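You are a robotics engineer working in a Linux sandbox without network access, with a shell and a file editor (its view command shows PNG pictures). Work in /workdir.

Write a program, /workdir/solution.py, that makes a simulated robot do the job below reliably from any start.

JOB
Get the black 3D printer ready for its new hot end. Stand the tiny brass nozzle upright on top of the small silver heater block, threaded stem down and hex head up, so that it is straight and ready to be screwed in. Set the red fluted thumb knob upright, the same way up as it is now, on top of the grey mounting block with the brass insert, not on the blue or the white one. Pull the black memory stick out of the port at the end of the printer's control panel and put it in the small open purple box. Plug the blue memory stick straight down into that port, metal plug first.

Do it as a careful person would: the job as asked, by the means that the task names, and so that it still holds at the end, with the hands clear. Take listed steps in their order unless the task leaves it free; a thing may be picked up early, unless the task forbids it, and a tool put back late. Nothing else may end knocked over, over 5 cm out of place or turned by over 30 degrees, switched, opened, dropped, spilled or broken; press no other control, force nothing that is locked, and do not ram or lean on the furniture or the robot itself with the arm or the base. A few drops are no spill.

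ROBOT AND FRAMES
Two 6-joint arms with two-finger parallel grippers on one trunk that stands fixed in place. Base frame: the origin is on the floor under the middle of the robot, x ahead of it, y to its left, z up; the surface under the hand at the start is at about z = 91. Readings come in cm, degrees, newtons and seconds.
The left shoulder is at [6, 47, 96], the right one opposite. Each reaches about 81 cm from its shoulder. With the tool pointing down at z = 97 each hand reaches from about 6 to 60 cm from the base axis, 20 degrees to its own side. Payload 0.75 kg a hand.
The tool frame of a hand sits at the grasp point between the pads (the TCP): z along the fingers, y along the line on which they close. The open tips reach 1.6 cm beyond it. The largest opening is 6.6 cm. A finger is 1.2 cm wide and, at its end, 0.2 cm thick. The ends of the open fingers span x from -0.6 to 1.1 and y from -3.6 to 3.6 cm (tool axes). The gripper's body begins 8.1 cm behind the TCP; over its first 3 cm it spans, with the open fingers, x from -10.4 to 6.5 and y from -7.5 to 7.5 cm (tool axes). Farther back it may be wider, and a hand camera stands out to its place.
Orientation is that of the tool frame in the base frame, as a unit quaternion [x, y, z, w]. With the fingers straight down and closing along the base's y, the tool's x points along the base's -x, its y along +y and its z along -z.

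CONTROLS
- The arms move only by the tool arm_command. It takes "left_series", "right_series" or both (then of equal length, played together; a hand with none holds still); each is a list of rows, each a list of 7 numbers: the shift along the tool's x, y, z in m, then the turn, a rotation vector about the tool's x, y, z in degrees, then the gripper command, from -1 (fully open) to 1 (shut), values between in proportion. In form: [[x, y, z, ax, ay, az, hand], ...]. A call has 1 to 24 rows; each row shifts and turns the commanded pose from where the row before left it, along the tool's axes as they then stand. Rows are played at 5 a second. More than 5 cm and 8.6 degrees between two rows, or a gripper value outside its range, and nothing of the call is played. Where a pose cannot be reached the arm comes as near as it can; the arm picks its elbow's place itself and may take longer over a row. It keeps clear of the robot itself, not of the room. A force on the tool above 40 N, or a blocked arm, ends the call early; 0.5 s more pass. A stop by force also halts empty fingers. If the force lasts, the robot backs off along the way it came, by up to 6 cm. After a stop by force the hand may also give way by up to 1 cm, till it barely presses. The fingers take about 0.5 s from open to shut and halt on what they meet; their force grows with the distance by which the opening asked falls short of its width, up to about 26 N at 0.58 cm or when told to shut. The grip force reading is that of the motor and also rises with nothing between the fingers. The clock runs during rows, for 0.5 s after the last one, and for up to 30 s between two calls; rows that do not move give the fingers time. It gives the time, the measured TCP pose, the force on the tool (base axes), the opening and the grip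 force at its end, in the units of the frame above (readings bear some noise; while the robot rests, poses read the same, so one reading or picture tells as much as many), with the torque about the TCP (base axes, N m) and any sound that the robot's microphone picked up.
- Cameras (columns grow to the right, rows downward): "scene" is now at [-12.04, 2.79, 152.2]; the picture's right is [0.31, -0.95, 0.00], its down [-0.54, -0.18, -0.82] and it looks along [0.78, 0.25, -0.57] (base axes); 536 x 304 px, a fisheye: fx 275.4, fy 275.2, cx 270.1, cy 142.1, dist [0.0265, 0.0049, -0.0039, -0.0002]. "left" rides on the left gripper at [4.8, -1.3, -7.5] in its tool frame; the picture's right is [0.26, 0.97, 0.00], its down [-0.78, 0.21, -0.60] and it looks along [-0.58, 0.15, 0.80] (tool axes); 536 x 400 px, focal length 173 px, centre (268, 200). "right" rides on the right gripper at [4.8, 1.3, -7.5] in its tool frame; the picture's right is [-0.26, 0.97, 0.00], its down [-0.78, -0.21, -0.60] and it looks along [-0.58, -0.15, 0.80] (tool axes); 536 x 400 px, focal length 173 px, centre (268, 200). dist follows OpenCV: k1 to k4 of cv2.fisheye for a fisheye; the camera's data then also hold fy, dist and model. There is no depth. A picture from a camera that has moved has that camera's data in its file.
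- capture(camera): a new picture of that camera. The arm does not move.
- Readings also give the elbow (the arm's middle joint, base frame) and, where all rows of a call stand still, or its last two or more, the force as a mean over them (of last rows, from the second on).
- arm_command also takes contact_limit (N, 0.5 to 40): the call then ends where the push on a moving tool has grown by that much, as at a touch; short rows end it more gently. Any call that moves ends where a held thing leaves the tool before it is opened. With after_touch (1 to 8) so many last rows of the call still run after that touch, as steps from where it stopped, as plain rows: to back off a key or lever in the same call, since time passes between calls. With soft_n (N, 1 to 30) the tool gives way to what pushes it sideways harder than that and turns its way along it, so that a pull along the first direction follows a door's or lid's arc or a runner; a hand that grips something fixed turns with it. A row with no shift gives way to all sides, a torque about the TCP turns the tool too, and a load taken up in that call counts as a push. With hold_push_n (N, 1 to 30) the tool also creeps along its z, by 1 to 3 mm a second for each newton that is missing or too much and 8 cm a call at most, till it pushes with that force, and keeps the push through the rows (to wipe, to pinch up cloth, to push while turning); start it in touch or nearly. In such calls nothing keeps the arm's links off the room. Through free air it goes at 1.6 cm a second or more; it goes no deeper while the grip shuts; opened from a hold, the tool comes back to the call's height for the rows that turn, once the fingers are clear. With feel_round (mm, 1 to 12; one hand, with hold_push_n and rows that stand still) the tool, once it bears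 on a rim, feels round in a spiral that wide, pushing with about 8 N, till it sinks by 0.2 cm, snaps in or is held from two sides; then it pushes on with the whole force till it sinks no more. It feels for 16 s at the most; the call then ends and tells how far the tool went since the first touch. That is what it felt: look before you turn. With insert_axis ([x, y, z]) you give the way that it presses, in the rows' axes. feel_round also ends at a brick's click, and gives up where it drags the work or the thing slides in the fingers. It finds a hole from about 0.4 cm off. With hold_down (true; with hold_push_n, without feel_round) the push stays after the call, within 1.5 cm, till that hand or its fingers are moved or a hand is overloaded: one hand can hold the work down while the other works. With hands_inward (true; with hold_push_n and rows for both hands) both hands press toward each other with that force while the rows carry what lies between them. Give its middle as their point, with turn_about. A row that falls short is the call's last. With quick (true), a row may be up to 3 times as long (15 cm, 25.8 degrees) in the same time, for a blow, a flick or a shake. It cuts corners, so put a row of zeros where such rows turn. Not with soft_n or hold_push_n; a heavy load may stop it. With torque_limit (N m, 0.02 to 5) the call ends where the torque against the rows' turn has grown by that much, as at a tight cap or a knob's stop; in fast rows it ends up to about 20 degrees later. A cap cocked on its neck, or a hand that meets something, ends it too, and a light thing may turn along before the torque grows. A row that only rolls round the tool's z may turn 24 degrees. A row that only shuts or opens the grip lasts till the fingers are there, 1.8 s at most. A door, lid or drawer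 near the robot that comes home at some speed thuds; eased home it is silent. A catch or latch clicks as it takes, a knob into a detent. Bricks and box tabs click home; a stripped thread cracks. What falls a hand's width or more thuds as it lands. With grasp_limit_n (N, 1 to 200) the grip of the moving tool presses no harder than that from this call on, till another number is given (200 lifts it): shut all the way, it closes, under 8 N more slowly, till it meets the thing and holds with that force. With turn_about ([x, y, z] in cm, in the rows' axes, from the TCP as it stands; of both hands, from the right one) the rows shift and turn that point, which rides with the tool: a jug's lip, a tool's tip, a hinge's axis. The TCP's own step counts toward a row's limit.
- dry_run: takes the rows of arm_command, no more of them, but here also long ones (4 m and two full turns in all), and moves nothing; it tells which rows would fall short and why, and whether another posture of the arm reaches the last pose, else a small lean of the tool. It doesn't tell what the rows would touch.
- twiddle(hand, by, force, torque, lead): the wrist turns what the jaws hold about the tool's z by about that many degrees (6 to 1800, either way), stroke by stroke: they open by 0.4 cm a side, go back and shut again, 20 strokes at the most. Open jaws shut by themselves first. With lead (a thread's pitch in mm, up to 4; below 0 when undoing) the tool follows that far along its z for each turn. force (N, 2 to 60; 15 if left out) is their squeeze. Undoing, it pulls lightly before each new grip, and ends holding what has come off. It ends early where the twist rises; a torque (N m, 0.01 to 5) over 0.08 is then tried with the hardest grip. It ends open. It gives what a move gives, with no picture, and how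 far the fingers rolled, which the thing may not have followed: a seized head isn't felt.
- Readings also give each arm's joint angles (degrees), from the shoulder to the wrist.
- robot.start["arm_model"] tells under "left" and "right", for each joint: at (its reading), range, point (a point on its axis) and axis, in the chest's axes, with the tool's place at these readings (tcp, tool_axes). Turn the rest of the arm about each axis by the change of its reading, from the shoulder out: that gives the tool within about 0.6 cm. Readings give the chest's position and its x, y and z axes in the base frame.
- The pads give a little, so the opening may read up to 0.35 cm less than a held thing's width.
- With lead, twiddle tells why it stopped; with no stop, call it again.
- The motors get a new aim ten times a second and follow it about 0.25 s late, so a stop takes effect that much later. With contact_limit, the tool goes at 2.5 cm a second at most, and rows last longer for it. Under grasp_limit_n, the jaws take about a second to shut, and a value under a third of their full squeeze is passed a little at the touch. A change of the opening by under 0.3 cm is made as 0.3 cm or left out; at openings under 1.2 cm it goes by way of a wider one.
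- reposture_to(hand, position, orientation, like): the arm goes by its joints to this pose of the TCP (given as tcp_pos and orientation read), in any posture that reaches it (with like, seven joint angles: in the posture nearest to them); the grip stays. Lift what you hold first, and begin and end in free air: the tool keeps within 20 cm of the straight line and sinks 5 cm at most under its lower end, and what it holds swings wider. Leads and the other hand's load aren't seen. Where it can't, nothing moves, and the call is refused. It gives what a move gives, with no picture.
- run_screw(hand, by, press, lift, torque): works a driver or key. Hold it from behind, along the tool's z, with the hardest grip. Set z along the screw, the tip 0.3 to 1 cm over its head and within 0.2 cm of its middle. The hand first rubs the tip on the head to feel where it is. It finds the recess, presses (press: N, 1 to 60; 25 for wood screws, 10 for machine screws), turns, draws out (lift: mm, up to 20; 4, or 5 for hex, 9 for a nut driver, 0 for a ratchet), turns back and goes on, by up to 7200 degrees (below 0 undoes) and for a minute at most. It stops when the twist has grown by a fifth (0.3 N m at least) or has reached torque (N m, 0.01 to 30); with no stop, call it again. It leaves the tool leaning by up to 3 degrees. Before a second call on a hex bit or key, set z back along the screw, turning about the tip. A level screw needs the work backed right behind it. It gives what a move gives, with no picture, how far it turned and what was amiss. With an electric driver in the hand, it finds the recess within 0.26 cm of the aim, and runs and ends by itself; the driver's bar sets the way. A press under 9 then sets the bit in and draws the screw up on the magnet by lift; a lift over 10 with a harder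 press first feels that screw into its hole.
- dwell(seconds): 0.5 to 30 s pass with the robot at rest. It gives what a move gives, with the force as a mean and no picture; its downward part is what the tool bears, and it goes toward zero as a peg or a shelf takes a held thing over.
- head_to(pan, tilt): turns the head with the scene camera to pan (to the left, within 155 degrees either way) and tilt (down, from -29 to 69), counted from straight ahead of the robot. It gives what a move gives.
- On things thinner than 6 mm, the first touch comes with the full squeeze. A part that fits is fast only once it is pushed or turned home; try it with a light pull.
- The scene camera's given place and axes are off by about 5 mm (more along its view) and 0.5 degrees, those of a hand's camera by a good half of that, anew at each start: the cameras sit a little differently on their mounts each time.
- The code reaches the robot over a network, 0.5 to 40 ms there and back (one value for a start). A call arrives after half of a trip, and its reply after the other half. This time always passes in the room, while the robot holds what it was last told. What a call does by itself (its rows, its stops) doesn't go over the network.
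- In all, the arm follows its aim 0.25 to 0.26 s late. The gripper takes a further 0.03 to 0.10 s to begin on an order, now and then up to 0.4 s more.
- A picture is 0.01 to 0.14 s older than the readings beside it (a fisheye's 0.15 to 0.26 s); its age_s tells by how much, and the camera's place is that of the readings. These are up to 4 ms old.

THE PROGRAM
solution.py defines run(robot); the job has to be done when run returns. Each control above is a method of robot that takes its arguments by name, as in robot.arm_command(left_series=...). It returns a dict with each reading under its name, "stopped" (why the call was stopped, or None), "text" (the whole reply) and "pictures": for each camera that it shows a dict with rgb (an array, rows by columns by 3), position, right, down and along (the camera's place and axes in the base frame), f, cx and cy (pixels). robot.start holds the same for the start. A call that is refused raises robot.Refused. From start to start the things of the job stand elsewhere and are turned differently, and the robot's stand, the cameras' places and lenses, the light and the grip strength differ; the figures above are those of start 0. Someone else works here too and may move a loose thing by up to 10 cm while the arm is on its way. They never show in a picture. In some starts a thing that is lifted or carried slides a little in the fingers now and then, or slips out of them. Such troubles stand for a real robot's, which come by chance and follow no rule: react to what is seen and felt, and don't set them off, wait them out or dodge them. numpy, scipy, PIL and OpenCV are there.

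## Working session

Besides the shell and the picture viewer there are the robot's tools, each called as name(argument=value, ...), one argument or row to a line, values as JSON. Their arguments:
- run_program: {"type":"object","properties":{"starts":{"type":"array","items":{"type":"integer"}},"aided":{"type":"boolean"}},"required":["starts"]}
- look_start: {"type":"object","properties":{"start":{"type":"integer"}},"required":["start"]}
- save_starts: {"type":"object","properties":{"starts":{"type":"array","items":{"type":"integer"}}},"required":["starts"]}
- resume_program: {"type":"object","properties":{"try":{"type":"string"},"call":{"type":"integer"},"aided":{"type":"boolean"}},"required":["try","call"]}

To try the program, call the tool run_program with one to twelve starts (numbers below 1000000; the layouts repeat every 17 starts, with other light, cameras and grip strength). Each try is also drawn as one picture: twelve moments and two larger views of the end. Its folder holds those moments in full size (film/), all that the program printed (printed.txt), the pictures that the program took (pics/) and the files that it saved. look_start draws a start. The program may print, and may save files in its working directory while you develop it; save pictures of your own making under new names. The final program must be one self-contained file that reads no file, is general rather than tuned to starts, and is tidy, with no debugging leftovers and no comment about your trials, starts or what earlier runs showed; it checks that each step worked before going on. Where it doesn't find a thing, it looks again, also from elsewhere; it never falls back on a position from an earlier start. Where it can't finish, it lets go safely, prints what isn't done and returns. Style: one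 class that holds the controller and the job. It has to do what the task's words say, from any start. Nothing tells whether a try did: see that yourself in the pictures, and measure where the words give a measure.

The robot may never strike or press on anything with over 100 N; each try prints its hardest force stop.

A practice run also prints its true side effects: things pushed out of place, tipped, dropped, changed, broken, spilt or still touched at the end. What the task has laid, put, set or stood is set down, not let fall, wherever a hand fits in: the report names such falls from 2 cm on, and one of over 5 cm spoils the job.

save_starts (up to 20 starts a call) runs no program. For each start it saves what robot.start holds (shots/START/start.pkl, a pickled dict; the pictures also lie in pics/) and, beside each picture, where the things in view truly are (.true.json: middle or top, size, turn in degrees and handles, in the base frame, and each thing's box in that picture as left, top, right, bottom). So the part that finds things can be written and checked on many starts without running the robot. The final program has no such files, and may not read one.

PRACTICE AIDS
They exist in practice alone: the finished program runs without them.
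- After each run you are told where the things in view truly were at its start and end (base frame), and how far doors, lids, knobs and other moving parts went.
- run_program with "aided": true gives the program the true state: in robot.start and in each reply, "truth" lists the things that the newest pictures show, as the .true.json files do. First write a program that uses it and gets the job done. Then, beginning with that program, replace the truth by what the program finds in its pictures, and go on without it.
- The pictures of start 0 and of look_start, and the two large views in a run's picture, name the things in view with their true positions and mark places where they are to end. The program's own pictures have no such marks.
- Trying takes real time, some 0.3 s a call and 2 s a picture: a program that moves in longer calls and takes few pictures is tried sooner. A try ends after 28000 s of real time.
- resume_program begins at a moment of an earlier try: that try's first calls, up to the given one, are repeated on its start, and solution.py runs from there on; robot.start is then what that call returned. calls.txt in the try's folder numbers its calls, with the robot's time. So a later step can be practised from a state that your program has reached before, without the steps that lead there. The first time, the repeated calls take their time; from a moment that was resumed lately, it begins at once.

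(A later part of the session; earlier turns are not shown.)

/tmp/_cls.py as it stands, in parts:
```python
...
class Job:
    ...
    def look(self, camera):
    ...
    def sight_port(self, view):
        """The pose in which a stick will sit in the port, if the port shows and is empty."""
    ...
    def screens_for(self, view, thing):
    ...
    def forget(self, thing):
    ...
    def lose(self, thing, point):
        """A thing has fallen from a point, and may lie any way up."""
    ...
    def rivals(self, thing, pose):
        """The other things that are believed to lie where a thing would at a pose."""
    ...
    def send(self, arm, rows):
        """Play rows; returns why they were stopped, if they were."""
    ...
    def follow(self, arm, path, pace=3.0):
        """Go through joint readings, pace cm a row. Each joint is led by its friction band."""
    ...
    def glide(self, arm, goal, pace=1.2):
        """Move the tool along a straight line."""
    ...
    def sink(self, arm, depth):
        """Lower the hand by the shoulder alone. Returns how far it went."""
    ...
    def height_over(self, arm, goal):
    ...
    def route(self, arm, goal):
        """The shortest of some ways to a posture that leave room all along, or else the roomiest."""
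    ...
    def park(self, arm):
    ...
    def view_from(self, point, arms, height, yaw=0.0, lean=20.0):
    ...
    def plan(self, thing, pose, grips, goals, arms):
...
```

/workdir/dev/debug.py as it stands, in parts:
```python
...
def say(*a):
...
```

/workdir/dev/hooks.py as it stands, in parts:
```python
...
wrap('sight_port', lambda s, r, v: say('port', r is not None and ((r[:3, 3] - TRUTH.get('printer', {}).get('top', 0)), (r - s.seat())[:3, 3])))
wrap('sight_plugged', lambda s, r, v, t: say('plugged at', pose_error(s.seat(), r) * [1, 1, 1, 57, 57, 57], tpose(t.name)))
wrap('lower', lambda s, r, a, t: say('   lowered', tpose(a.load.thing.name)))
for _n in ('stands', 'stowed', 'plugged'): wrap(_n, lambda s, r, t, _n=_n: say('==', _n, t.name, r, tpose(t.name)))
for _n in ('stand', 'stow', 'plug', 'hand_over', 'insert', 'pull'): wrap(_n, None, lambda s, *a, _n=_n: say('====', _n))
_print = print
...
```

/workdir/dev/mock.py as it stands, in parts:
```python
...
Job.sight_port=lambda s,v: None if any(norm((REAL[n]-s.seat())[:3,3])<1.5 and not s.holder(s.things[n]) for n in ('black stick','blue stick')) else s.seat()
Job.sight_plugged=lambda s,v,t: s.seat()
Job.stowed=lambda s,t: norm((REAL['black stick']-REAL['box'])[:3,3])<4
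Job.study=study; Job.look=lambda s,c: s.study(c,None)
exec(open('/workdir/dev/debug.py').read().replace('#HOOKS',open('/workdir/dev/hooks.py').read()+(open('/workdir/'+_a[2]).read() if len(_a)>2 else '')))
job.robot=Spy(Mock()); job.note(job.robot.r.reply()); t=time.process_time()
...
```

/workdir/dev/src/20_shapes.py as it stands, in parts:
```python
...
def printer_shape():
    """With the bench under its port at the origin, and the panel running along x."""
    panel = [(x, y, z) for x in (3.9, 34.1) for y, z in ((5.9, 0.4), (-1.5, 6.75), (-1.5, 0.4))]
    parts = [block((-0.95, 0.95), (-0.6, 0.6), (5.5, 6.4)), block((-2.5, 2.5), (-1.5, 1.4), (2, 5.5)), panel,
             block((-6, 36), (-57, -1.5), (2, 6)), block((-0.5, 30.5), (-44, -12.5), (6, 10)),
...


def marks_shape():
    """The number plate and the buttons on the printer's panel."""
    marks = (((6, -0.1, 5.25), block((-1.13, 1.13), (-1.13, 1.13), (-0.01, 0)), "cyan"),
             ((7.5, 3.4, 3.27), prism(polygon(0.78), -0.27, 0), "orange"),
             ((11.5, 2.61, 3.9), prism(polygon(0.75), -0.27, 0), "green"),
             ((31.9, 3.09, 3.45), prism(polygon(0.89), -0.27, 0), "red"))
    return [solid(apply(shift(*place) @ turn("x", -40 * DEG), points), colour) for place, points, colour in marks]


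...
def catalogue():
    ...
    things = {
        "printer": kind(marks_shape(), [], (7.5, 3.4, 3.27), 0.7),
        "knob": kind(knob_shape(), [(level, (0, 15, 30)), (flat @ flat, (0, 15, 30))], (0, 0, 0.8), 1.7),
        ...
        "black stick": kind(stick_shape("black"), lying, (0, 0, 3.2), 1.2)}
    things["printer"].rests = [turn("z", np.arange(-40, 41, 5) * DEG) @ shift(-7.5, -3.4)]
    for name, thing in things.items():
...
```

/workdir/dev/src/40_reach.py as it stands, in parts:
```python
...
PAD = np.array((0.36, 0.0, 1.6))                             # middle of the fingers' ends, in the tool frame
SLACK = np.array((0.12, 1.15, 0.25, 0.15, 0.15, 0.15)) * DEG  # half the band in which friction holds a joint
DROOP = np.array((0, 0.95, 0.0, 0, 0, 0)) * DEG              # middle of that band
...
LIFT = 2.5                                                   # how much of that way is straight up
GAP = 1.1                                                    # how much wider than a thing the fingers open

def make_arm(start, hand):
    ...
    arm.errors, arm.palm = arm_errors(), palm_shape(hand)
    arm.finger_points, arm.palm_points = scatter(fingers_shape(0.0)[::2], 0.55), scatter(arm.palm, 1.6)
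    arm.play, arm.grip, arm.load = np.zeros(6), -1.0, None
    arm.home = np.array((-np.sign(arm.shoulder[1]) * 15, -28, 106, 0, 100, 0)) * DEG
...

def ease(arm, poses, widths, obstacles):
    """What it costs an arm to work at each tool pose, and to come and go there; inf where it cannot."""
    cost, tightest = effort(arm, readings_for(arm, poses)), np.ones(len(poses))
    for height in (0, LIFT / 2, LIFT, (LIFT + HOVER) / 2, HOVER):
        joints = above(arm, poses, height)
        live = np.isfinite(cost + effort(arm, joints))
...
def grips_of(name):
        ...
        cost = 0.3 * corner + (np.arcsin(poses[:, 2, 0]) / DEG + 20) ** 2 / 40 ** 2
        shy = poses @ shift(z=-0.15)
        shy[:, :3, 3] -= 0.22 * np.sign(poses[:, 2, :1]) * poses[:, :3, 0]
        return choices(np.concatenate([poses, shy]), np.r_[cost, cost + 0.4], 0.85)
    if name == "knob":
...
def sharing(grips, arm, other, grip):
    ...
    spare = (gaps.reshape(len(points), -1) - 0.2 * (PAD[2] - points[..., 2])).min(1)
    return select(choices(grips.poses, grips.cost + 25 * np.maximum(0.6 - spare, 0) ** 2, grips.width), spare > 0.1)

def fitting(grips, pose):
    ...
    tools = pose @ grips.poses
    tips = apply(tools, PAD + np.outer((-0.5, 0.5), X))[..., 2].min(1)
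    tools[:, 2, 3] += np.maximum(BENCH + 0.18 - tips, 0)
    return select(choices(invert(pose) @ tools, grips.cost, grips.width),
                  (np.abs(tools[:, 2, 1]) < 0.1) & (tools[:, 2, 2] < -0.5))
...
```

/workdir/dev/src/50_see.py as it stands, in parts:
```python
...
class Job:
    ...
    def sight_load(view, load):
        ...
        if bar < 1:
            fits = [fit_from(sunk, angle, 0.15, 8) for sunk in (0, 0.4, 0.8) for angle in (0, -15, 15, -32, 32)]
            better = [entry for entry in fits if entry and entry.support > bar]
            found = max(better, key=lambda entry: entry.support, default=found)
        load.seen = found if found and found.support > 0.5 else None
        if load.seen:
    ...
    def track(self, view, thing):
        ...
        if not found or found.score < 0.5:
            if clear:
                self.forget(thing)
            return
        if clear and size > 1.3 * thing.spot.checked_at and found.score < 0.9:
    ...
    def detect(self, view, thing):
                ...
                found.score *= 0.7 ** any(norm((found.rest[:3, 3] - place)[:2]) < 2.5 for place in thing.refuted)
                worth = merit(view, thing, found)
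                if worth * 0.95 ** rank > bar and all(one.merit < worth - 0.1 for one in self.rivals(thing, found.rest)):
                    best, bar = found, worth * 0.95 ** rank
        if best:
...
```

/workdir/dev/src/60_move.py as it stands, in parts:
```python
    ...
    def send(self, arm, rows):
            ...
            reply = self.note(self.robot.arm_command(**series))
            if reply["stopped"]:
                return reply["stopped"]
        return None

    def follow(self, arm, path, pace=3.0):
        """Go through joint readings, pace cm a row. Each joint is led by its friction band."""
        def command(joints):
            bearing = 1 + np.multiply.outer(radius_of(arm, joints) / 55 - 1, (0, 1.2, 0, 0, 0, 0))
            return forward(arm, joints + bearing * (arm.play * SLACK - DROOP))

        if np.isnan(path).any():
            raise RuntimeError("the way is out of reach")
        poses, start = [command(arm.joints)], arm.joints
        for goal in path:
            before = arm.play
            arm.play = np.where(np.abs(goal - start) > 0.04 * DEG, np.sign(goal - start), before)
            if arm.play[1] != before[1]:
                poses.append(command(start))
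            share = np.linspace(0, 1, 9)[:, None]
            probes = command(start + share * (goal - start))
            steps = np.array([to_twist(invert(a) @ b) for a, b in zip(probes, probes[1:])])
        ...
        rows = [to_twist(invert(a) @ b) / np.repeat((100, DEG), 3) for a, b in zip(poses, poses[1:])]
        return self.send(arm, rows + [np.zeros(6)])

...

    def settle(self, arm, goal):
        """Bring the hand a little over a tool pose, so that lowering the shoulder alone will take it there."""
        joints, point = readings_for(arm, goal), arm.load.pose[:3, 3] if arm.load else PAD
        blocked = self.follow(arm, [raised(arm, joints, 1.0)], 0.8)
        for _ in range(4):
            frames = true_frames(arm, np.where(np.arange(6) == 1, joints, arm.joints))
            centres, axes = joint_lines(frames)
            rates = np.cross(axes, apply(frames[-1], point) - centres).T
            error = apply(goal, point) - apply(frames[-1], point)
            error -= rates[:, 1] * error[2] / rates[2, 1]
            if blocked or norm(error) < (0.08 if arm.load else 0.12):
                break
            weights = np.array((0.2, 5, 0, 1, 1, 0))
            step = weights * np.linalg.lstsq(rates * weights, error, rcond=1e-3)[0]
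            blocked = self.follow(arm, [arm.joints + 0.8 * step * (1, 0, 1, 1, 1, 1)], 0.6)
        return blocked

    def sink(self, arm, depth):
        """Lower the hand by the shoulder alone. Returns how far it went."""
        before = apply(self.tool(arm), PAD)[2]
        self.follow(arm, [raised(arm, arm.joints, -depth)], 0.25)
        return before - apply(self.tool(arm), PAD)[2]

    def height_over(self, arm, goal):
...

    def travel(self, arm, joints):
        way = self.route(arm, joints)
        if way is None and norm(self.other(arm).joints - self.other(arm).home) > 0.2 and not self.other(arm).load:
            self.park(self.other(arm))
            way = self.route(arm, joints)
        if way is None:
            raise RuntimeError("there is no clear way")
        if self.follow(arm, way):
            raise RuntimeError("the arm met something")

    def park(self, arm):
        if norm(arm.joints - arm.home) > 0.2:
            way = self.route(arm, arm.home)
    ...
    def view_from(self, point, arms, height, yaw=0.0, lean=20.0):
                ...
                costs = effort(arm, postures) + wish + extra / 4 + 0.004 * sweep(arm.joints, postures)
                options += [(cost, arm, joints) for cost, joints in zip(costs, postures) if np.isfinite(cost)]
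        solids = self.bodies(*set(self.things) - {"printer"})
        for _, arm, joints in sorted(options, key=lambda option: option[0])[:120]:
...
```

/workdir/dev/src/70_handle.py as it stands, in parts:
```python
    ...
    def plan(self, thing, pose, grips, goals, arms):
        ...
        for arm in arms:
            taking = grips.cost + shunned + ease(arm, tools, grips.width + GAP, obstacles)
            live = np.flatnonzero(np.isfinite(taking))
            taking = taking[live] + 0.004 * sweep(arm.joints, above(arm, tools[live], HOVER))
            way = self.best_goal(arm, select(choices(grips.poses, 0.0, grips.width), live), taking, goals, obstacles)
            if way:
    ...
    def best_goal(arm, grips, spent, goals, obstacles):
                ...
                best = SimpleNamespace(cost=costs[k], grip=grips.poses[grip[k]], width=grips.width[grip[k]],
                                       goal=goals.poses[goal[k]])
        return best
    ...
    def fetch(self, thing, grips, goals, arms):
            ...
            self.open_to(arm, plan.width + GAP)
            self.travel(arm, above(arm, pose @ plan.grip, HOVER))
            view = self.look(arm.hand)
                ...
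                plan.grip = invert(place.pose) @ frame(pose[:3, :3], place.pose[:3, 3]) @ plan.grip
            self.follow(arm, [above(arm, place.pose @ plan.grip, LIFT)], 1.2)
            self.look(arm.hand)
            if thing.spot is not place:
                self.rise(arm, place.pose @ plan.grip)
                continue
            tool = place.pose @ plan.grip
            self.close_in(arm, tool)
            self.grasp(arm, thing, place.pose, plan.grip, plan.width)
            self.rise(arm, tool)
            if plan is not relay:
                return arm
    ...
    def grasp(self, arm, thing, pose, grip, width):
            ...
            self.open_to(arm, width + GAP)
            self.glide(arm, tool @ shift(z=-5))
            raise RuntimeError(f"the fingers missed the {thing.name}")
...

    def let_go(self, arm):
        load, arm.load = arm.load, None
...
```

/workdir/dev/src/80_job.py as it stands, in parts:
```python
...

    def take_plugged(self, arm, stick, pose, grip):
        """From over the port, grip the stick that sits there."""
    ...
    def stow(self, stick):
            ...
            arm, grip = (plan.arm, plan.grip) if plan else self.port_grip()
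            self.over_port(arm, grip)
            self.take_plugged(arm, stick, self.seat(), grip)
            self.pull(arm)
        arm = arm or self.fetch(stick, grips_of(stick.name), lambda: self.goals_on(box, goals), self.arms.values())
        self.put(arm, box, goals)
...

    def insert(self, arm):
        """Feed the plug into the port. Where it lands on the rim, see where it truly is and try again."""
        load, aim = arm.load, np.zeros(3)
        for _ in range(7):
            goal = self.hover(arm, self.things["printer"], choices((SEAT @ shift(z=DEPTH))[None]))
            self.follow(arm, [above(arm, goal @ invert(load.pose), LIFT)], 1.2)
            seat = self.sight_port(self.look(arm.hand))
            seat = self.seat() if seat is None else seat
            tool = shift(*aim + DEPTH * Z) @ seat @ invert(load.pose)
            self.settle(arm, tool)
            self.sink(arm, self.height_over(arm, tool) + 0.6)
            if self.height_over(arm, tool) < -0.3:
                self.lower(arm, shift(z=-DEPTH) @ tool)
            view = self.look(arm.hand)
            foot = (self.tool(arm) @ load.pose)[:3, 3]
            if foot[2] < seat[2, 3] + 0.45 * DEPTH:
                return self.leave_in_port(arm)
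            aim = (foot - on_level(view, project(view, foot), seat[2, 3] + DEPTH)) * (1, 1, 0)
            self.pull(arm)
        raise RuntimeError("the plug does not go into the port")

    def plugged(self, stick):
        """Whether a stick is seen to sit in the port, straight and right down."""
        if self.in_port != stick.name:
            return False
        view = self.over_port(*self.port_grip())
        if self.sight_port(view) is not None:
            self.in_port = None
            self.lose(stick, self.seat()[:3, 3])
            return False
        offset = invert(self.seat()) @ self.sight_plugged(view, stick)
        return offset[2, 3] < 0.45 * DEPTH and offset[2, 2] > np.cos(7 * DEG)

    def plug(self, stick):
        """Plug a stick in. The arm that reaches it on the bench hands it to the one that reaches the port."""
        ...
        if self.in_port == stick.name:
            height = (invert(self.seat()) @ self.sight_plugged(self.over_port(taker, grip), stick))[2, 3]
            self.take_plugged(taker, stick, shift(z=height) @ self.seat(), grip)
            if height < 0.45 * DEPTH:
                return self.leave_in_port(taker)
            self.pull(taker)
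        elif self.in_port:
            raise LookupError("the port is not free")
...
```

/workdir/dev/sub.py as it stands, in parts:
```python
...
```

```bash
cd /workdir
python3 - <<'E'
exec(open('dev/sub.py').read())
# printer frame centred on the ring
sub('20_shapes','''    marks = (((6, -0.1, 5.25), block((-1.13, 1.13), (-1.13, 1.13), (-0.01, 0)), "cyan"),
             ((7.5, 3.4, 3.27), prism(polygon(0.78), -0.27, 0), "orange"),
             ((11.5, 2.61, 3.9), prism(polygon(0.75), -0.27, 0), "green"),
             ((31.9, 3.09, 3.45), prism(polygon(0.89), -0.27, 0), "red"))''','''    marks = (((6.1, -0.05, 5.25), block((-1.13, 1.13), (-1.13, 1.13), (-0.01, 0)), "cyan"),
             ((7.6, 3.45, 3.27), prism(polygon(0.78), -0.27, 0), "orange"),
             ((11.6, 2.66, 3.9), prism(polygon(0.75), -0.27, 0), "green"),
             ((32, 3.14, 3.45), prism(polygon(0.89), -0.27, 0), "red"))''')
sub('20_shapes','[], (7.5, 3.4, 3.27), 0.7)','[], (7.6, 3.45, 3.27), 0.7)')
sub('20_shapes','@ shift(-7.5, -3.4)]','@ shift(-7.6, -3.45)]')
sub('20_shapes','for x in (3.9, 34.1) for y, z in ((5.9, 0.4)','for x in (4, 34.2) for y, z in ((5.95, 0.4)')
sub('20_shapes','block((-2.5, 2.5), (-1.5, 1.4), (2, 5.5))','block((-2.5, 2.5), (-1.5, 1.5), (2, 5.5))')
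# true fingertips
sub('40_reach','''SLACK = np''','''TIP = block((-0.6, 1.1), (0, 0.25), (1.2, 1.6))              # what bears at a finger's end; more than shows
SLACK = np''')
sub('40_reach','''    arm.finger_points, arm.palm_points = scatter(fingers_shape(0.0)[::2], 0.55), scatter(arm.palm, 1.6)
''','''    arm.finger_points, arm.palm_points = scatter([solid(TIP), *fingers_shape(0.0)[::2]], 0.55), scatter(arm.palm, 1.6)
''')
sub('40_reach','''    tips = apply(tools, PAD + np.outer((-0.5, 0.5), X))[..., 2].min(1)
    tools[:, 2, 3] += np.maximum(BENCH + 0.18 - tips, 0)
    return select(choices(invert(pose) @ tools, grips.cost, grips.width),''','''    tools[:, 2, 3] += np.maximum(BENCH + 0.08 - apply(tools, TIP)[..., 2].min(1), 0)
    return select(choices(invert(pose) @ tools, grips.cost, grips.width, grips.slant),''')
put('40_reach','above','''
def above(arm, poses, height, slant=0.0):
    """Readings on the way to or from tool poses: straight up at first, then back so that the camera sees the place.

    With a slant, the hand also draws back the way its fingers point, as beside a wall.
    """
    poses = poses.copy()
    poses[..., :2, 3] -= np.reshape(slant, poses.shape[:-2] + (1,) if np.ndim(slant) else ()) * np.clip(
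        height - NEAR, 0, LIFT) * poses[..., :2, 2]
    if height <= LIFT:
        return raised(arm, readings_for(arm, poses), height)
    poses[..., :3, 3] += LIFT * Z + (height - LIFT) * unit(Z - poses[..., :3, 2] - 0.6 * poses[..., :3, 0])
    return readings_for(arm, poses)
''')
sub('40_reach','''    poses[..., :2, 3] -= np.reshape(slant, poses.shape[:-2] + (1,) if np.ndim(slant) else ()) * np.clip(
        height - NEAR, 0, LIFT) * poses[..., :2, 2]
''','''    poses[..., :2, 3] -= np.expand_dims(slant, -1) * np.clip(height - NEAR, 0, LIFT) * poses[..., :2, 2]
''')
sub('40_reach','''GAP = 1.1  ''','''NEAR = 1.0                                                   # how much of it is left to the shoulder alone
GAP = 1.1  ''')
sub('40_reach','def ease(arm, poses, widths, obstacles):','def ease(arm, poses, widths, obstacles, slants=0.0):')
sub('40_reach','''(0, LIFT / 2, LIFT, (LIFT + HOVER) / 2, HOVER):
        joints = above(arm, poses, height)''','''(0, NEAR, LIFT, (LIFT + HOVER) / 2, HOVER):
        joints = above(arm, poses, height, slants)''')
put('40_reach','choices','''
def choices(poses, cost=0.0, width=0.0, slant=0.0):
    """A stack of poses, each with a cost and, for grips, the width held and the slant of the way there."""
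    zeros = np.zeros(len(poses))
    return SimpleNamespace(poses=poses, cost=cost + zeros, width=width + zeros, slant=slant + zeros)
''')
sub('40_reach','''        shy = poses @ shift(z=-0.15)
        shy[:, :3, 3] -= 0.22 * np.sign(poses[:, 2, :1]) * poses[:, :3, 0]
        return choices(np.concatenate([poses, shy]), np.r_[cost, cost + 0.4], 0.85)''','''        shy = poses @ shift(z=-0.2)
        shy[:, :3, 3] -= 0.38 * np.sign(poses[:, 2, :1]) * poses[:, :3, 0]
        return choices(np.concatenate([poses, shy]), np.r_[cost, cost + 0.8], 0.85, np.repeat((0, 1), len(poses)))''')
sub('40_reach','''    return select(choices(grips.poses, grips.cost + 25 * np.maximum(0.6 - spare, 0) ** 2, grips.width), spare > 0.1)''','''    return select(choices(grips.poses, grips.cost + 25 * np.maximum(0.6 - spare, 0) ** 2, grips.width), spare > 0.1)''')
sub('70_handle','''ease(arm, tools, grips.width + GAP, obstacles)
''','''ease(arm, tools, grips.width + GAP, obstacles, grips.slant)
''')
sub('70_handle','select(choices(grips.poses, 0.0, grips.width), live)','select(grips, live)')
sub('70_handle','''                                       goal=goals.poses[goal[k]])''','''                                       slant=grips.slant[grip[k]], goal=goals.poses[goal[k]])''')
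sub('70_handle','self.travel(arm, above(arm, pose @ plan.grip, HOVER))','self.travel(arm, above(arm, pose @ plan.grip, HOVER, plan.slant))')
sub('70_handle','''            self.follow(arm, [above(arm, place.pose @ plan.grip, LIFT)], 1.2)
            self.look(arm.hand)
            if thing.spot is not place:
                self.rise(arm, place.pose @ plan.grip)
                continue
            tool = place.pose @ plan.grip
            self.close_in(arm, tool)
            self.grasp(arm, thing, place.pose, plan.grip, plan.width)
            self.rise(arm, tool)
''','''            self.follow(arm, [above(arm, place.pose @ plan.grip, LIFT, plan.slant)], 1.2)
            self.look(arm.hand)
            tool = place.pose @ plan.grip
            if thing.spot is not place:
                self.rise(arm, tool, plan.slant)
                continue
            if self.height_over(arm, tool) < LIFT + 1.3:
                self.close_in(arm, tool)
            self.grasp(arm, thing, place.pose, plan.grip, plan.width)
            self.rise(arm, tool, plan.slant)
''')
sub('70_handle','self.glide(arm, tool @ shift(z=-5))','self.glide(arm, shift(z=1) @ self.tool(arm) @ shift(z=-4))')
put('70_handle','rise','''
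    def rise(self, arm, tool, slant=0.0):
        """Leave a place the way the hand came."""
        lift = max((NEAR if slant else LIFT) - self.height_over(arm, tool), 0.5)
        path = [raised(arm, arm.joints, lift), above(arm, tool, LIFT, slant), above(arm, tool, HOVER, slant)]
        if self.follow(arm, path if slant else path[::2], 1.2):
            raise RuntimeError("the hand is held back")
''')
# stops
sub('60_move','''            if reply["stopped"]:
                return''','''            if reply["stopped"]:
                arm.play = np.eye(6)[1]
                return''')
sub('60_move','''    def follow(self, arm, path, pace=3.0):
        """Go through joint readings, pace cm a row. Each joint is led by its friction band."""
''','''    def follow(self, arm, path, pace=3.0):
        """Go through joint readings, pace cm a row; returns why the arm stopped, if it did.

        A stretched arm may take its own friction for a blow, so it gets a second go.
        """
        corners = np.array([arm.joints, *path])
        stopped = self.send(arm, self.rows_for(arm, path, pace))
        if stopped and arm.joints[2] < 40 * DEG:
            leg = sweep(np.linspace(corners[:-1], corners[1:], 30), arm.joints).min(0).argmin()
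            stopped = self.send(arm, self.rows_for(arm, path[leg:], pace))
        return stopped

    @staticmethod
    def rows_for(arm, path, pace):
        """The rows for a way through joint readings. Each joint is led by its friction band."""
''')
sub('60_move','''        return self.send(arm, rows + [np.zeros(6)])''','''        return rows + [np.zeros(6)]''')
put('60_move','settle','''
    def settle(self, arm, goal):
        """Bring the hand a little over a tool pose, so that lowering the shoulder alone will take it there."""
        return self.follow(arm, [above(arm, goal, NEAR)], 0.8) or self.trim(arm, goal)

    def trim(self, arm, goal):
        """Correct the other joints until the shoulder's arc leads the fingers, or their load's foot, to a tool pose."""
        joints, point = readings_for(arm, goal), arm.load.pose[:3, 3] if arm.load else PAD
        for _ in range(4):
            frames = true_frames(arm, np.where(np.arange(6) == 1, joints, arm.joints))
            centres, axes = joint_lines(frames)
            rates = np.cross(axes, apply(frames[-1], point) - centres).T
            error = apply(goal, point) - apply(frames[-1], point)
            error -= rates[:, 1] * error[2] / rates[2, 1]
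            if norm(error) < (0.08 if arm.load else 0.12):
                break
            weights = np.array((0.2, 5, 0, 1, 1, 0))
            step = weights * np.linalg.lstsq(rates * weights, error, rcond=1e-3)[0]
            stopped = self.follow(arm, [arm.joints + 0.8 * step * (1, 0, 1, 1, 1, 1)], 0.6)
            if stopped:
                return stopped
        return None
''')
put('60_move','travel','''
    def travel(self, arm, joints):
        """Go to a posture. The other arm makes room if its hand is free."""
        other, way = self.other(arm), self.route(arm, joints)
        if not other.load and (way is None or norm((forward(arm, joints) - forward(other, other.joints))[:3, 3]) < 38):
            self.park(other)
            way = self.route(arm, joints)
        if way is None:
            raise RuntimeError("there is no clear way")
        if self.follow(arm, way):
            raise RuntimeError("the arm met something")
''')
sub('60_move','''for cost, joints in zip(costs, postures) if np.isfinite(cost)]''','''for cost, joints in zip(costs, postures)
                            if np.isfinite(cost) and joints[2] > 35 * DEG]''')
# sight
sub('50_see','found if found and found.support > 0.5 else None','found if found and found.support > 0.4 else None')
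sub('50_see','''            if clear:
                self.forget(thing)
            return''','''            if clear and not (found and found.score > 0.3):
                self.forget(thing)
            return''')
sub('50_see','''                worth = merit(view, thing, found)
                if worth * 0.95 ** rank > bar and all(one.merit < worth - 0.1 for one in self.rivals(thing, found.rest)):
                    best, bar = found, worth * 0.95 ** rank''','''                moved_on = thing.last_place is not None and norm(apply(found.rest, thing.centre) - thing.last_place) > 0.9
                worth = merit(view, thing, found) * 0.85 ** moved_on
                if worth * 0.95 ** rank > bar and all(one.merit < worth - 0.1 for one in self.rivals(thing, found.rest)):
                    best, bar = found, worth * 0.95 ** rank''')
put('80_job','insert','''
    def insert(self, arm):
        """Feed the plug into the port and push it home. Where it lands on the rim, see where it truly is and try again."""
        load, aim = arm.load, np.zeros(3)
        for _ in range(8):
            goal = self.hover(arm, self.things["printer"], choices((SEAT @ shift(z=DEPTH))[None]))
            self.follow(arm, [above(arm, goal @ invert(load.pose), LIFT)], 1.2)
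            seat = self.sight_port(self.look(arm.hand))
            seat = self.seat() if seat is None else seat
            tool = shift(*aim + DEPTH * Z) @ seat @ invert(load.pose)
            self.settle(arm, tool)
            if self.height_over(arm, tool) > 0.7:
                self.sink(arm, self.height_over(arm, tool) - 0.4)
                self.trim(arm, tool)
            self.sink(arm, self.height_over(arm, tool) + 0.3)
            self.press(arm, 2)
            view = self.look(arm.hand)
            foot = (self.tool(arm) @ load.pose)[:3, 3]
            if foot[2] < seat[2, 3] + 0.65 * DEPTH:
                return self.push_home(arm)
            aim = (foot - on_level(view, project(view, foot), seat[2, 3] + DEPTH)) * (1, 1, 0)
            self.pull(arm)
        raise RuntimeError("the plug does not go into the port")

    def push_home(self, arm):
        """Push the held stick firmly down, the harder if it still seems high; then ease off and leave it."""
        self.press(arm, 5)
        if (self.tool(arm) @ arm.load.pose)[2, 3] > self.seat()[2, 3] + 0.3:
            self.press(arm, 5)
        self.sink(arm, -0.1)
        self.leave_in_port(arm)
''')
sub('70_handle','''    def let_go(self, arm):''','''    def press(self, arm, steps):
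        """Go on down until so many short steps in a row have only added force, about 2 N each."""
        gains = []
        while len(gains) < steps + 8 and (len(gains) < steps or sum(gains[-steps:]) > 0.1):
            gains.append(self.sink(arm, 0.25))

    def let_go(self, arm):''')
sub('80_job','''                return self.leave_in_port(taker)''','''                return self.push_home(taker)''')
E
cat > /tmp/v5.py <<'E'
exec(open('/workdir/dev/replay.py').read())
T=catalogue()
for d,calls in (('012_start5',(484,487,70,72)),('012_start8',(188,195)),('012_start0',(300,309))):
  for v in views('runs/'+d):
    if v.call in calls:
        seat=v.things['printer']@shift(-.1,-.05)@SEAT; stick=T['black stick' if v.call<100 else 'blue stick']
        scr=v.screens+moved(T['printer'].body,v.things['printer']@shift(-.1,-.05))
        o=[]
        for h in (0,.4,.8):
            f=fit(v,stick.shape,shift(z=h)@seat,doubt((.08,.12,.08),(3,3,3)),scr,(5,3,2,1.5))
            o.append('%.2f/%.0f %s'%(f.support,f.strain,pose_error(seat,f.pose)[:5]*[1,1,1,57,57]))
        p=fit(v, port_shape(), seat, doubt((0.3, 0.3, 0.01), (0.1, 0.1, 0.5)), v.screens, (5, 3, 2, 1.5))
        print(d,v.call,' | '.join(o),'port %.2f'%p.score)
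E
python3 /tmp/v5.py | sed -E 's/ +/ /g'
```

```text
012_start5 484 0.80/2 [-0.02 -0.06 0.02 0.59 3.13] | 0.82/1 [-0.07 -0.04 0.4 0.14 1.49] | 0.83/3 [-0.12 -0.02 0.78 -0.43 -0.06] port 0.07
012_start5 487 0.77/1 [-0.02 -0.08 0.02 0.47 2.72] | 0.80/1 [-0.07 -0.06 0.4 -0.03 1.14] | 0.80/3 [-0.12 -0.04 0.78 -0.46 -0.41] port 0.09
012_start8 188 0.80/3 [ 0.02 -0.01 0.02 0.46 3.6 ] | 0.78/2 [-0.06 0. 0.39 -0.12 0.74] | 0.65/2 [-0.08 -0.01 0.78 -0.89 -0.88] port 0.19
012_start8 195 0.78/3 [0.02 0. 0.03 0.51 3.57] | 0.78/2 [-0.06 0.01 0.39 -0.09 0.93] | 0.69/4 [-0.1 0.01 0.76 -0.88 -1.79] port 0.18
012_start0 300 0.76/0 [-0.02 -0.02 -0. -0.62 0.81] | 0.75/2 [-0.09 -0.02 0.36 -1.35 -1.92] | 0.61/1 [ 0. -0.06 0.82 -2.32 0.1 ] port 0.14
012_start0 309 0.75/0 [-0.02 -0. -0.01 -0.47 0.65] | 0.66/2 [-0.09 -0. 0.37 -1.14 -1.47] | 0.61/1 [-0.01 -0.02 0.81 -1.85 -0.76] port 0.13
```

```bash
cd /workdir; python3 - <<'E'
exec(open('dev/sub.py').read())
put('50_see','sight_plugged','''
    def sight_plugged(self, stick):
        """The pose of a stick in the port, where it may lean or sit too high, if it shows there."""
        for yaw in (0, 45, -45):
            view = self.view_from(apply(self.seat(), (0, 0, 3)), self.arms.values(), 8, yaw, 35)
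            fits = [view and fit(view, stick.shape, shift(z=height) @ self.seat() @ turn("x", lean * DEG),
                                 doubt((0.1, 0.12, 0.15), (3, 3, 3)), self.screens_for(view, stick), (5, 3, 2, 1.5))
                    for height in (0, 0.7) for lean in (0, -6, 6, -12, 12)]
            found = max(filter(None, fits), key=lambda found: found.score - 0.004 * found.strain, default=None)
            if found and found.score > 0.45:
                return found.pose
        return None
''')
put('80_job','plugged','''
    def plugged(self, stick):
        """Whether a stick is seen to sit in the port, straight and right down."""
        if self.in_port != stick.name:
            return False
        pose = self.sight_plugged(stick)
        if pose is None:
            self.in_port = None
            self.lose(stick, self.seat()[:3, 3])
            return False
        offset = invert(self.seat()) @ pose
        return offset[2, 3] < 0.35 * DEPTH and offset[2, 2] > np.cos(7 * DEG)
''')
sub('80_job','''            height = (invert(self.seat()) @ self.sight_plugged(self.over_port(taker, grip), stick))[2, 3]
            self.take_plugged(taker, stick, shift(z=height) @ self.seat(), grip)
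            if height < 0.45 * DEPTH:
                return self.push_home(taker)
            self.pull(taker)
''','''            self.unplug(taker, stick, grip)
''')
put('80_job','take_plugged','''
    def unplug(self, arm, stick, grip):
        """Grip the stick that sits in the port and pull it out."""
        self.over_port(arm, grip)
        self.follow(arm, [above(arm, self.seat() @ grip, LIFT)], 1.2)
        self.close_in(arm, self.seat() @ grip)
        self.grasp(arm, stick, self.seat(), grip, 0.9)
        self.in_port = None
        self.pull(arm)
''')
sub('80_job','''            self.over_port(arm, grip)
            self.take_plugged(arm, stick, self.seat(), grip)
            self.pull(arm)
''','''            self.unplug(arm, stick, grip)
''')
sub('50_see','for sunk in (0, 0.4, 0.8)','for sunk in (-0.5, 0, 0.4, 0.8)')
sub('/workdir/dev/hooks.py',"wrap('sight_plugged', lambda s, r, v, t: say('plugged at', pose_error(s.seat(), r) * [1, 1, 1, 57, 57, 57], tpose(t.name)))","wrap('sight_plugged', lambda s, r, t: say('plugged at', r is not None and pose_error(s.seat(), r) * [1, 1, 1, 57, 57, 57], tpose(t.name)))")
sub('/workdir/dev/hooks.py',"'insert', 'pull')","'insert', 'pull', 'push_home', 'unload')")
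sub('/workdir/dev/mock.py',"Job.sight_plugged=lambda s,v,t: s.seat()","Job.sight_plugged=lambda s,t: s.view_from(apply(s.seat(),(0,0,3)),s.arms.values(),8,0,35) and s.seat()")
E
for s in 0 5; do timeout 280 python3 dev/mock.py $s 2>&1 | tail -4 | cut -c1-400; grep "plan \|PRINT" /tmp/rp/log.txt | cut -c1-150 | head -12; done
```

```text
The printer is ready.
calls 130 views 36 cpu 27.8 {'printer': array([46. , -9.6, 91. ]), 'knob': array([54.75, 23.92, 93.  ]), 'box': array([32.8,  1.3, 91. ]), 'blue stick': array([45.9 , -9.73, 91.63]), 'grey block': array([54.8, 23.9, 91. ]), 'nozzle': array([46.73, 13.83, 92.05]), 'heater': array([46.8, 13.8, 91. ]), 'black stick': array([35.22,  0.48, 90.88])}
[7] plan nozzle left 11.0 z [-0.08 -0.75 -0.66] xz -0.8 -> [ 0.22 -0.72 -0.66]
[7] plan nozzle left 9.2 z [-0.08 -0.75 -0.66] xz -0.8 -> [-0.27 -0.7  -0.66]
[7] plan nozzle left 9.2 z [-0.08 -0.75 -0.66] xz -0.8 -> [-0.69 -0.31 -0.66]
[7] plan nozzle left 9.0 z [-0.08 -0.75 -0.66] xz -0.8 -> [ 0.75 -0.08 -0.66]
[7] plan nozzle left 9.0 z [-0.08 -0.75 -0.66] xz -0.8 -> [-0.08 -0.75 -0.66]
[26] plan knob left 0.9 z [ 0.17 -0.17 -0.97] xz -0.2 -> [ 0.01 -0.24 -0.97]
[45] plan black stick right 5.4 z [ 0.31 -0.   -0.95] xz -0.3 -> [ 0.56 -0.17 -0.81]
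[70] plan blue stick left 2.6 z [ 0.38 -0.14 -0.91] xz -0.4 -> [-0.56 -0.56 -0.62]
[130] PRINT The printer is ready.
[130] PRINT calls 130 views 36 cpu 27.8 {'printer': array([46. , -9.6, 91. ]), 'knob': array([54.75, 23.92, 93.  ]), 'box': array([32.8,  1.3, 91. ]),
The printer is ready.
calls 127 views 36 cpu 9.4 {'printer': array([ 51. , -34.6,  91. ]), 'knob': array([ 63.96, -11.12,  93.  ]), 'box': array([ 39.4, -34.7,  91. ]), 'blue stick': array([ 50.82, -34.66,  91.61]), 'grey block': array([ 64. , -11.1,  91. ]), 'nozzle': array([ 65.84, -27.02,  92.05]), 'heater': array([ 65.9, -27. ,  91. ]), 'black stick': array([ 37.81, -36.82,  90.97])}
[8] plan nozzle right 1.7 z [ 0.23  0.41 -0.88] xz -0.5 -> [ 0.46  0.11 -0.88]
[28] plan knob right 3.1 z [ 0.15  0.65 -0.74] xz -0.7 -> [ 0.37  0.55 -0.74]
[47] plan black stick right 3.9 z [ 0.31 -0.   -0.95] xz -0.3 -> [-0.35 -0.48 -0.81]
[69] plan blue stick left 4.6 z [ 0.55 -0.2  -0.81] xz 0.6 -> [-0.6  -0.79 -0.17]
[127] PRINT The printer is ready.
[127] PRINT calls 127 views 36 cpu 9.4 {'printer': array([ 51. , -34.6,  91. ]), 'knob': array([ 63.96, -11.12,  93.  ]), 'box': array([ 39.4, -34.7, 
```

```bash
cd /workdir; timeout 560 python3 dev/plan_test.py 0 1 2 3 4 6 7 9 10 11 12 13 14 15 16 2>&1 | cut -c1-170; dev/build.sh dev
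```

```text
0 nozzle left 11.5 [lean 49 az -96 xz -0.8]->[lean 49 az -73 xz -0.8] 0.6s RELAY left 13.9 [lean 49 az -96 xz -0.8]->[lean 49 az -156 xz -0.8][35. 10.] 10.4s
0 knob left 1.1 [lean 14 az -45 xz -0.2]->[lean 14 az -87 xz -0.2] 0.7s
1 nozzle left 1.7 [lean 28 az -60 xz -0.5]->[lean 28 az -38 xz -0.5] 1.7s
1 knob left 1.1 [lean 21 az -52 xz -0.4]->[lean 21 az 36 xz -0.4] 0.8s
2 nozzle left 1.8 [lean 28 az -60 xz -0.5]->[lean 28 az -57 xz -0.5] 2.1s
2 knob left 1.5 [lean 28 az -38 xz -0.5]->[lean 28 az 14 xz -0.5] 0.6s
3 nozzle left 1.6 [lean 21 az -70 xz -0.4]->[lean 21 az -48 xz -0.4] 2.4s
3 knob left 3.6 [lean 42 az -71 xz -0.7]->[lean 42 az -19 xz -0.7] 0.5s
4 nozzle left 1.3 [lean 14 az -60 xz -0.2]->[lean 14 az -19 xz -0.2] 1.8s
4 knob left 0.5 [lean 21 az -26 xz -0.4]->[lean 21 az -14 xz -0.4] 0.4s
6 nozzle left 2.5 [lean 35 az -59 xz -0.6]->[lean 35 az -45 xz -0.6] 2.3s
6 knob left 1.8 [lean 28 az -42 xz -0.5]->[lean 28 az -25 xz -0.5] 0.4s
7 nozzle left 1.8 [lean 28 az -60 xz -0.5]->[lean 28 az -39 xz -0.5] 1.7s
7 knob left 2.3 [lean 28 az -55 xz -0.5]->[lean 28 az -50 xz -0.5] 0.5s
9 nozzle left 1.7 [lean 28 az -60 xz -0.5]->[lean 28 az -37 xz -0.5] 1.0s
9 knob right 3.9 [lean 49 az 45 xz -0.8]->[lean 49 az 19 xz -0.8] 0.5s
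10 nozzle right 1.3 [lean 21 az 60 xz -0.4]->[lean 21 az 39 xz -0.4] 1.7s
10 knob right 2.9 [lean 35 az 67 xz -0.6]->[lean 35 az -6 xz -0.6] 0.9s
11 nozzle right 1.8 [lean 28 az 50 xz -0.5]->[lean 28 az 31 xz -0.5] 0.9s
11 knob right 5.3 [lean 49 az 39 xz -0.8]->[lean 49 az 40 xz -0.8] 0.1s
12 nozzle left 1.6 [lean 28 az -60 xz -0.5]->[lean 28 az -33 xz -0.5] 1.2s
12 knob left 0.8 [lean 14 az -45 xz -0.2]->[lean 14 az 37 xz -0.2] 0.4s
13 nozzle left 1.2 [lean 7 az -60 xz -0.1]->[lean 7 az -52 xz -0.1] 1.4s
13 knob left 3.1 [lean 42 az -52 xz -0.7]->[lean 42 az -41 xz -0.7] 0.3s
14 nozzle right 1.8 [lean 28 az 63 xz -0.5]->[lean 28 az 10 xz -0.5] 1.4s
14 knob right 1.1 [lean 28 az 43 xz -0.5]->[lean 28 az 55 xz -0.5] 0.5s
15 nozzle right 1.8 [lean 28 az 50 xz -0.5]->[lean 28 az 27 xz -0.5] 1.7s
15 knob right 1.3 [lean 28 az 52 xz -0.5]->[lean 28 az 61 xz -0.5] 0.2s
16 nozzle left 1.7 [lean 28 az -60 xz -0.5]->[lean 28 az -41 xz -0.5] 1.4s
16 knob left 2.1 [lean 35 az -68 xz -0.6]->[lean 35 az -7 xz -0.6] 0.3s
1903 lines
```

run_program(
  starts=[17,18,19,20,21,22,23,24,27,28,29,30],
  aided=true,
)

```text
start 17: the program ran to its end; ended at 311 s after 180 calls; force stops 0; side effects: none; picture: runs/014_start17/film.png
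truly, at the start (base frame, cm): brass nozzle middle [47.7, -7.4, 92.0], turned -176.0 degrees; heater block middle [46.8, 13.8, 91.5], turned 157.0 degrees; red fluted knob middle [42.8, 5.7, 92.0], turned -165.0 degrees; grey mounting block middle [54.8, 23.9, 92.0], turned -87.0 degrees; black memory stick middle [46.0, -9.6, 99.1], turned -180.0 degrees; purple project box middle [32.8, 1.3, 92.3], turned -17.0 degrees; blue memory stick middle [45.4, 22.1, 91.4], turned 70.0 degrees; printer one stick port top [46.0, -9.6, 96.5], turned 180.0 degrees; printer one back right levelling wheel middle [48.2, -50.7, 98.0], turned to 0.0 degrees (shut -180.0, open 180.0); printer two power button middle [18.3, -72.1, 102.8], slid to -0.0 (shut 0.0, open 0.2); printer one print head middle [61.1, -36.9, 122.7], slid to 0.0 (shut -13.0, open 14.0); printer one front right levelling wheel middle [48.2, -25.3, 98.0], turned to 0.0 degrees (shut -180.0, open 180.0); printer one bed middle [61.0, -38.0, 100.1], slid to 0.0 (shut -9.0, open 7.0); printer one gantry middle [67.9, -39.0, 123.1], slid to 16.0 (shut 0.0, open 36.0); blank memory stick middle [58.0, 42.0, 93.6], turned 90.0 degrees
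truly, at the end (base frame, cm): red fluted knob middle [54.8, 24.0, 94.0], turned 158.0 degrees; grey mounting block middle [54.8, 23.9, 92.0], turned -88.0 degrees; black memory stick middle [33.3, 1.2, 92.3], turned -15.0 degrees; purple project box middle [32.8, 1.3, 92.3], turned -17.0 degrees; blue memory stick middle [46.1, -9.5, 99.1], turned -175.0 degrees; printer one stick port top [46.0, -9.6, 96.5], turned 180.0 degrees; printer two power button middle [18.3, -72.1, 102.8], slid to -0.0 (shut 0.0, open 0.2); printer one back right levelling wheel middle [48.2, -50.7, 98.0], turned to 0.0 degrees (shut -180.0, open 180.0); printer two mode dial middle [3.5, -72.7, 104.0], turned to -0.0 degrees (shut 0.0, open 240.0); printer one front right levelling wheel middle [48.2, -25.3, 98.0], turned to 0.0 degrees (shut -180.0, open 180.0); printer two start button middle [-2.0, -72.6, 103.2], slid to -0.0 (shut 0.0, open 0.2); blank memory stick middle [58.0, 42.0, 93.6], turned 90.0 degrees; printer one bed middle [61.0, -38.0, 100.1], slid to 0.0 (shut -9.0, open 7.0); printer one print head middle [61.1, -36.9, 122.7], slid to 0.0 (shut -13.0, open 14.0)
truly, parts that move: printer one back right levelling wheel turns from -180 (shut) to 180 (open) degrees: 0 at the start, 0 to 0 on the way, 0 at the end; printer two power button slides from 0 (shut) to 2 (open) mm: -0 at the start, -0 to -0 on the way, -0 at the end; printer one print head slides from -130 (shut) to 140 (open) mm: 0 at the start, 0 to 0 on the way, 0 at the end; printer one front right levelling wheel turns from -180 (shut) to 180 (open) degrees: 0 at the start, 0 to 0 on the way, 0 at the end; printer one bed slides from -90 (shut) to 70 (open) mm: 0 at the start, 0 to 0 on the way, 0 at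 the end; printer one gantry slides from 0 (shut) to 360 (open) mm: 160 at the start, 160 to 160 on the way, 160 at the end; printer two mode dial turns from 0 (shut) to 240 (open) degrees: -0 at the start, -0 to -0 on the way, -0 at the end; printer two start button slides from 0 (shut) to 2 (open) mm: -0 at the start, -0 to -0 on the way, -0 at the end
The printer is ready.
calls 180 pics 41 clock 311 real 481 cpu 43

start 18: the program ran to its end; ended at 332 s after 200 calls; force stops 0; side effects: none; picture: runs/014_start18/film.png
truly, at the start (base frame, cm): heater block middle [59.7, 16.2, 91.5], turned -158.0 degrees; red fluted knob middle [33.7, 6.0, 92.0], turned -127.0 degrees; grey mounting block middle [56.8, 25.9, 92.0], turned 41.0 degrees; black memory stick middle [46.0, -9.6, 99.1], turned -180.0 degrees; purple project box middle [34.4, -3.8, 92.3], turned 136.0 degrees; blue memory stick middle [45.4, 22.1, 91.4], turned 70.0 degrees; printer one stick port top [46.0, -9.6, 96.5], turned 180.0 degrees; printer one back right levelling wheel middle [48.2, -50.7, 98.0], turned to 0.0 degrees (shut -180.0, open 180.0); printer two power button middle [18.3, -72.1, 102.8], slid to -0.0 (shut 0.0, open 0.2); printer one print head middle [61.1, -36.9, 122.7], slid to 0.0 (shut -13.0, open 14.0); printer one front right levelling wheel middle [48.2, -25.3, 98.0], turned to 0.0 degrees (shut -180.0, open 180.0); printer one bed middle [61.0, -38.0, 100.1], slid to 0.0 (shut -9.0, open 7.0); printer one gantry middle [67.9, -39.0, 123.1], slid to 16.0 (shut 0.0, open 36.0); printer two start button middle [-2.0, -72.6, 103.2], slid to -0.0 (shut 0.0, open 0.2)
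truly, at the end (base frame, cm): brass nozzle middle [59.8, 16.1, 93.1], turned -97.0 degrees; heater block middle [59.7, 16.2, 91.5], turned -158.0 degrees; red fluted knob middle [56.9, 25.8, 94.0], turned -39.0 degrees; grey mounting block middle [56.8, 25.9, 92.0], turned 40.0 degrees; black memory stick middle [34.6, -3.8, 92.3], turned -40.0 degrees; purple project box middle [34.4, -3.8, 92.3], turned 136.0 degrees; blue memory stick middle [46.2, -9.5, 99.1], turned -178.0 degrees; printer one stick port top [46.0, -9.6, 96.5], turned 180.0 degrees; printer two power button middle [18.3, -72.1, 102.8], slid to -0.0 (shut 0.0, open 0.2); printer one back right levelling wheel middle [48.2, -50.7, 98.0], turned to 0.0 degrees (shut -180.0, open 180.0); printer one front right levelling wheel middle [48.2, -25.3, 98.0], turned to 0.0 degrees (shut -180.0, open 180.0); printer two mode dial middle [3.5, -72.7, 104.0], turned to -0.0 degrees (shut 0.0, open 240.0); printer two start button middle [-2.0, -72.6, 103.2], slid to -0.0 (shut 0.0, open 0.2); blank memory stick middle [58.0, 42.0, 93.6], turned 90.0 degrees; printer one bed middle [61.0, -38.0, 100.1], slid to 0.0 (shut -9.0, open 7.0); printer one print head middle [61.1, -36.9, 122.7], slid to 0.0 (shut -13.0, open 14.0)
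truly, parts that move: printer one back right levelling wheel turns from -180 (shut) to 180 (open) degrees: 0 at the start, 0 to 0 on the way, 0 at the end; printer two power button slides from 0 (shut) to 2 (open) mm: -0 at the start, -0 to -0 on the way, -0 at the end; printer one print head slides from -130 (shut) to 140 (open) mm: 0 at the start, 0 to 0 on the way, 0 at the end; printer one front right levelling wheel turns from -180 (shut) to 180 (open) degrees: 0 at the start, 0 to 0 on the way, 0 at the end; printer one bed slides from -90 (shut) to 70 (open) mm: 0 at the start, 0 to 0 on the way, 0 at the end; printer one gantry slides from 0 (shut) to 360 (open) mm: 160 at the start, 160 to 160 on the way, 160 at the end; printer two start button slides from 0 (shut) to 2 (open) mm: -0 at the start, -0 to -0 on the way, -0 at the end; printer two stop button slides from 0 (shut) to 2 (open) mm: -0 at the start, -0 to -0 on the way, -0 at the end
The printer is ready.
calls 200 pics 49 clock 332 real 522 cpu 38

start 19: the program ran to its end; ended at 267 s after 162 calls; force stops 0; side effects: none; picture: runs/014_start19/film.png
truly, at the start (base frame, cm): heater block middle [45.1, -2.3, 91.5], turned 63.0 degrees; red fluted knob middle [39.7, 14.6, 92.0], turned -83.0 degrees; grey mounting block middle [56.9, 15.6, 92.0], turned -151.0 degrees; black memory stick middle [46.0, -9.6, 99.1], turned -180.0 degrees; purple project box middle [33.8, 0.6, 92.3], turned -158.0 degrees; blue memory stick middle [45.4, 22.1, 91.4], turned 70.0 degrees; printer one stick port top [46.0, -9.6, 96.5], turned 180.0 degrees; printer one back right levelling wheel middle [48.2, -50.7, 98.0], turned to 0.0 degrees (shut -180.0, open 180.0); printer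 two power button middle [18.3, -72.1, 102.8], slid to -0.0 (shut 0.0, open 0.2); printer one print head middle [61.1, -36.9, 122.7], slid to 0.0 (shut -13.0, open 14.0); printer one front right levelling wheel middle [48.2, -25.3, 98.0], turned to 0.0 degrees (shut -180.0, open 180.0); printer one bed middle [61.0, -38.0, 100.1], slid to 0.0 (shut -9.0, open 7.0); printer two mode dial middle [3.5, -72.7, 104.0], turned to -0.0 degrees (shut 0.0, open 240.0); printer one gantry middle [67.9, -39.0, 123.1], slid to 16.0 (shut 0.0, open 36.0); printer two start button middle [-2.0, -72.6, 103.2], slid to -0.0 (shut 0.0, open 0.2)
truly, at the end (base frame, cm): brass nozzle middle [45.1, -2.3, 93.1], turned -132.0 degrees; heater block middle [45.1, -2.3, 91.5], turned 63.0 degrees; red fluted knob middle [57.2, 15.7, 94.0], turned -16.0 degrees; grey mounting block middle [56.9, 15.6, 92.0], turned -151.0 degrees; black memory stick middle [33.9, 0.6, 92.3], turned 21.0 degrees; purple project box middle [33.8, 0.6, 92.3], turned -158.0 degrees; blue memory stick middle [46.1, -9.5, 99.1], turned -172.0 degrees; printer one stick port top [46.0, -9.6, 96.5], turned 180.0 degrees; printer two power button middle [18.3, -72.1, 102.8], slid to -0.0 (shut 0.0, open 0.2); printer one back right levelling wheel middle [48.2, -50.7, 98.0], turned to 0.0 degrees (shut -180.0, open 180.0); printer one front right levelling wheel middle [48.2, -25.3, 98.0], turned to 0.0 degrees (shut -180.0, open 180.0); printer two mode dial middle [3.5, -72.7, 104.0], turned to -0.0 degrees (shut 0.0, open 240.0); printer two start button middle [-2.0, -72.6, 103.2], slid to -0.0 (shut 0.0, open 0.2); blank memory stick middle [58.0, 42.0, 93.6], turned 90.0 degrees; printer two stop button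 middle [-6.0, -71.8, 102.6], slid to -0.0 (shut 0.0, open 0.2); printer one bed middle [61.0, -38.0, 100.1], slid to 0.0 (shut -9.0, open 7.0)
truly, parts that move: printer one back right levelling wheel turns from -180 (shut) to 180 (open) degrees: 0 at the start, 0 to 0 on the way, 0 at the end; printer two power button slides from 0 (shut) to 2 (open) mm: -0 at the start, -0 to -0 on the way, -0 at the end; printer one print head slides from -130 (shut) to 140 (open) mm: 0 at the start, 0 to 0 on the way, 0 at the end; printer one front right levelling wheel turns from -180 (shut) to 180 (open) degrees: 0 at the start, 0 to 0 on the way, 0 at the end; printer one bed slides from -90 (shut) to 70 (open) mm: 0 at the start, 0 to 0 on the way, 0 at the end; printer two mode dial turns from 0 (shut) to 240 (open) degrees: -0 at the start, -0 to -0 on the way, -0 at the end; printer one gantry slides from 0 (shut) to 360 (open) mm: 160 at the start, 160 to 160 on the way, 160 at the end; printer two start button slides from 0 (shut) to 2 (open) mm: -0 at the start, -0 to -0 on the way, -0 at the end
The printer is ready.
calls 162 pics 38 clock 267 real 417 cpu 29

start 20: the program ran to its end; ended at 738 s after 512 calls; force stops 0; side effects: none; picture: runs/014_start20/film.png
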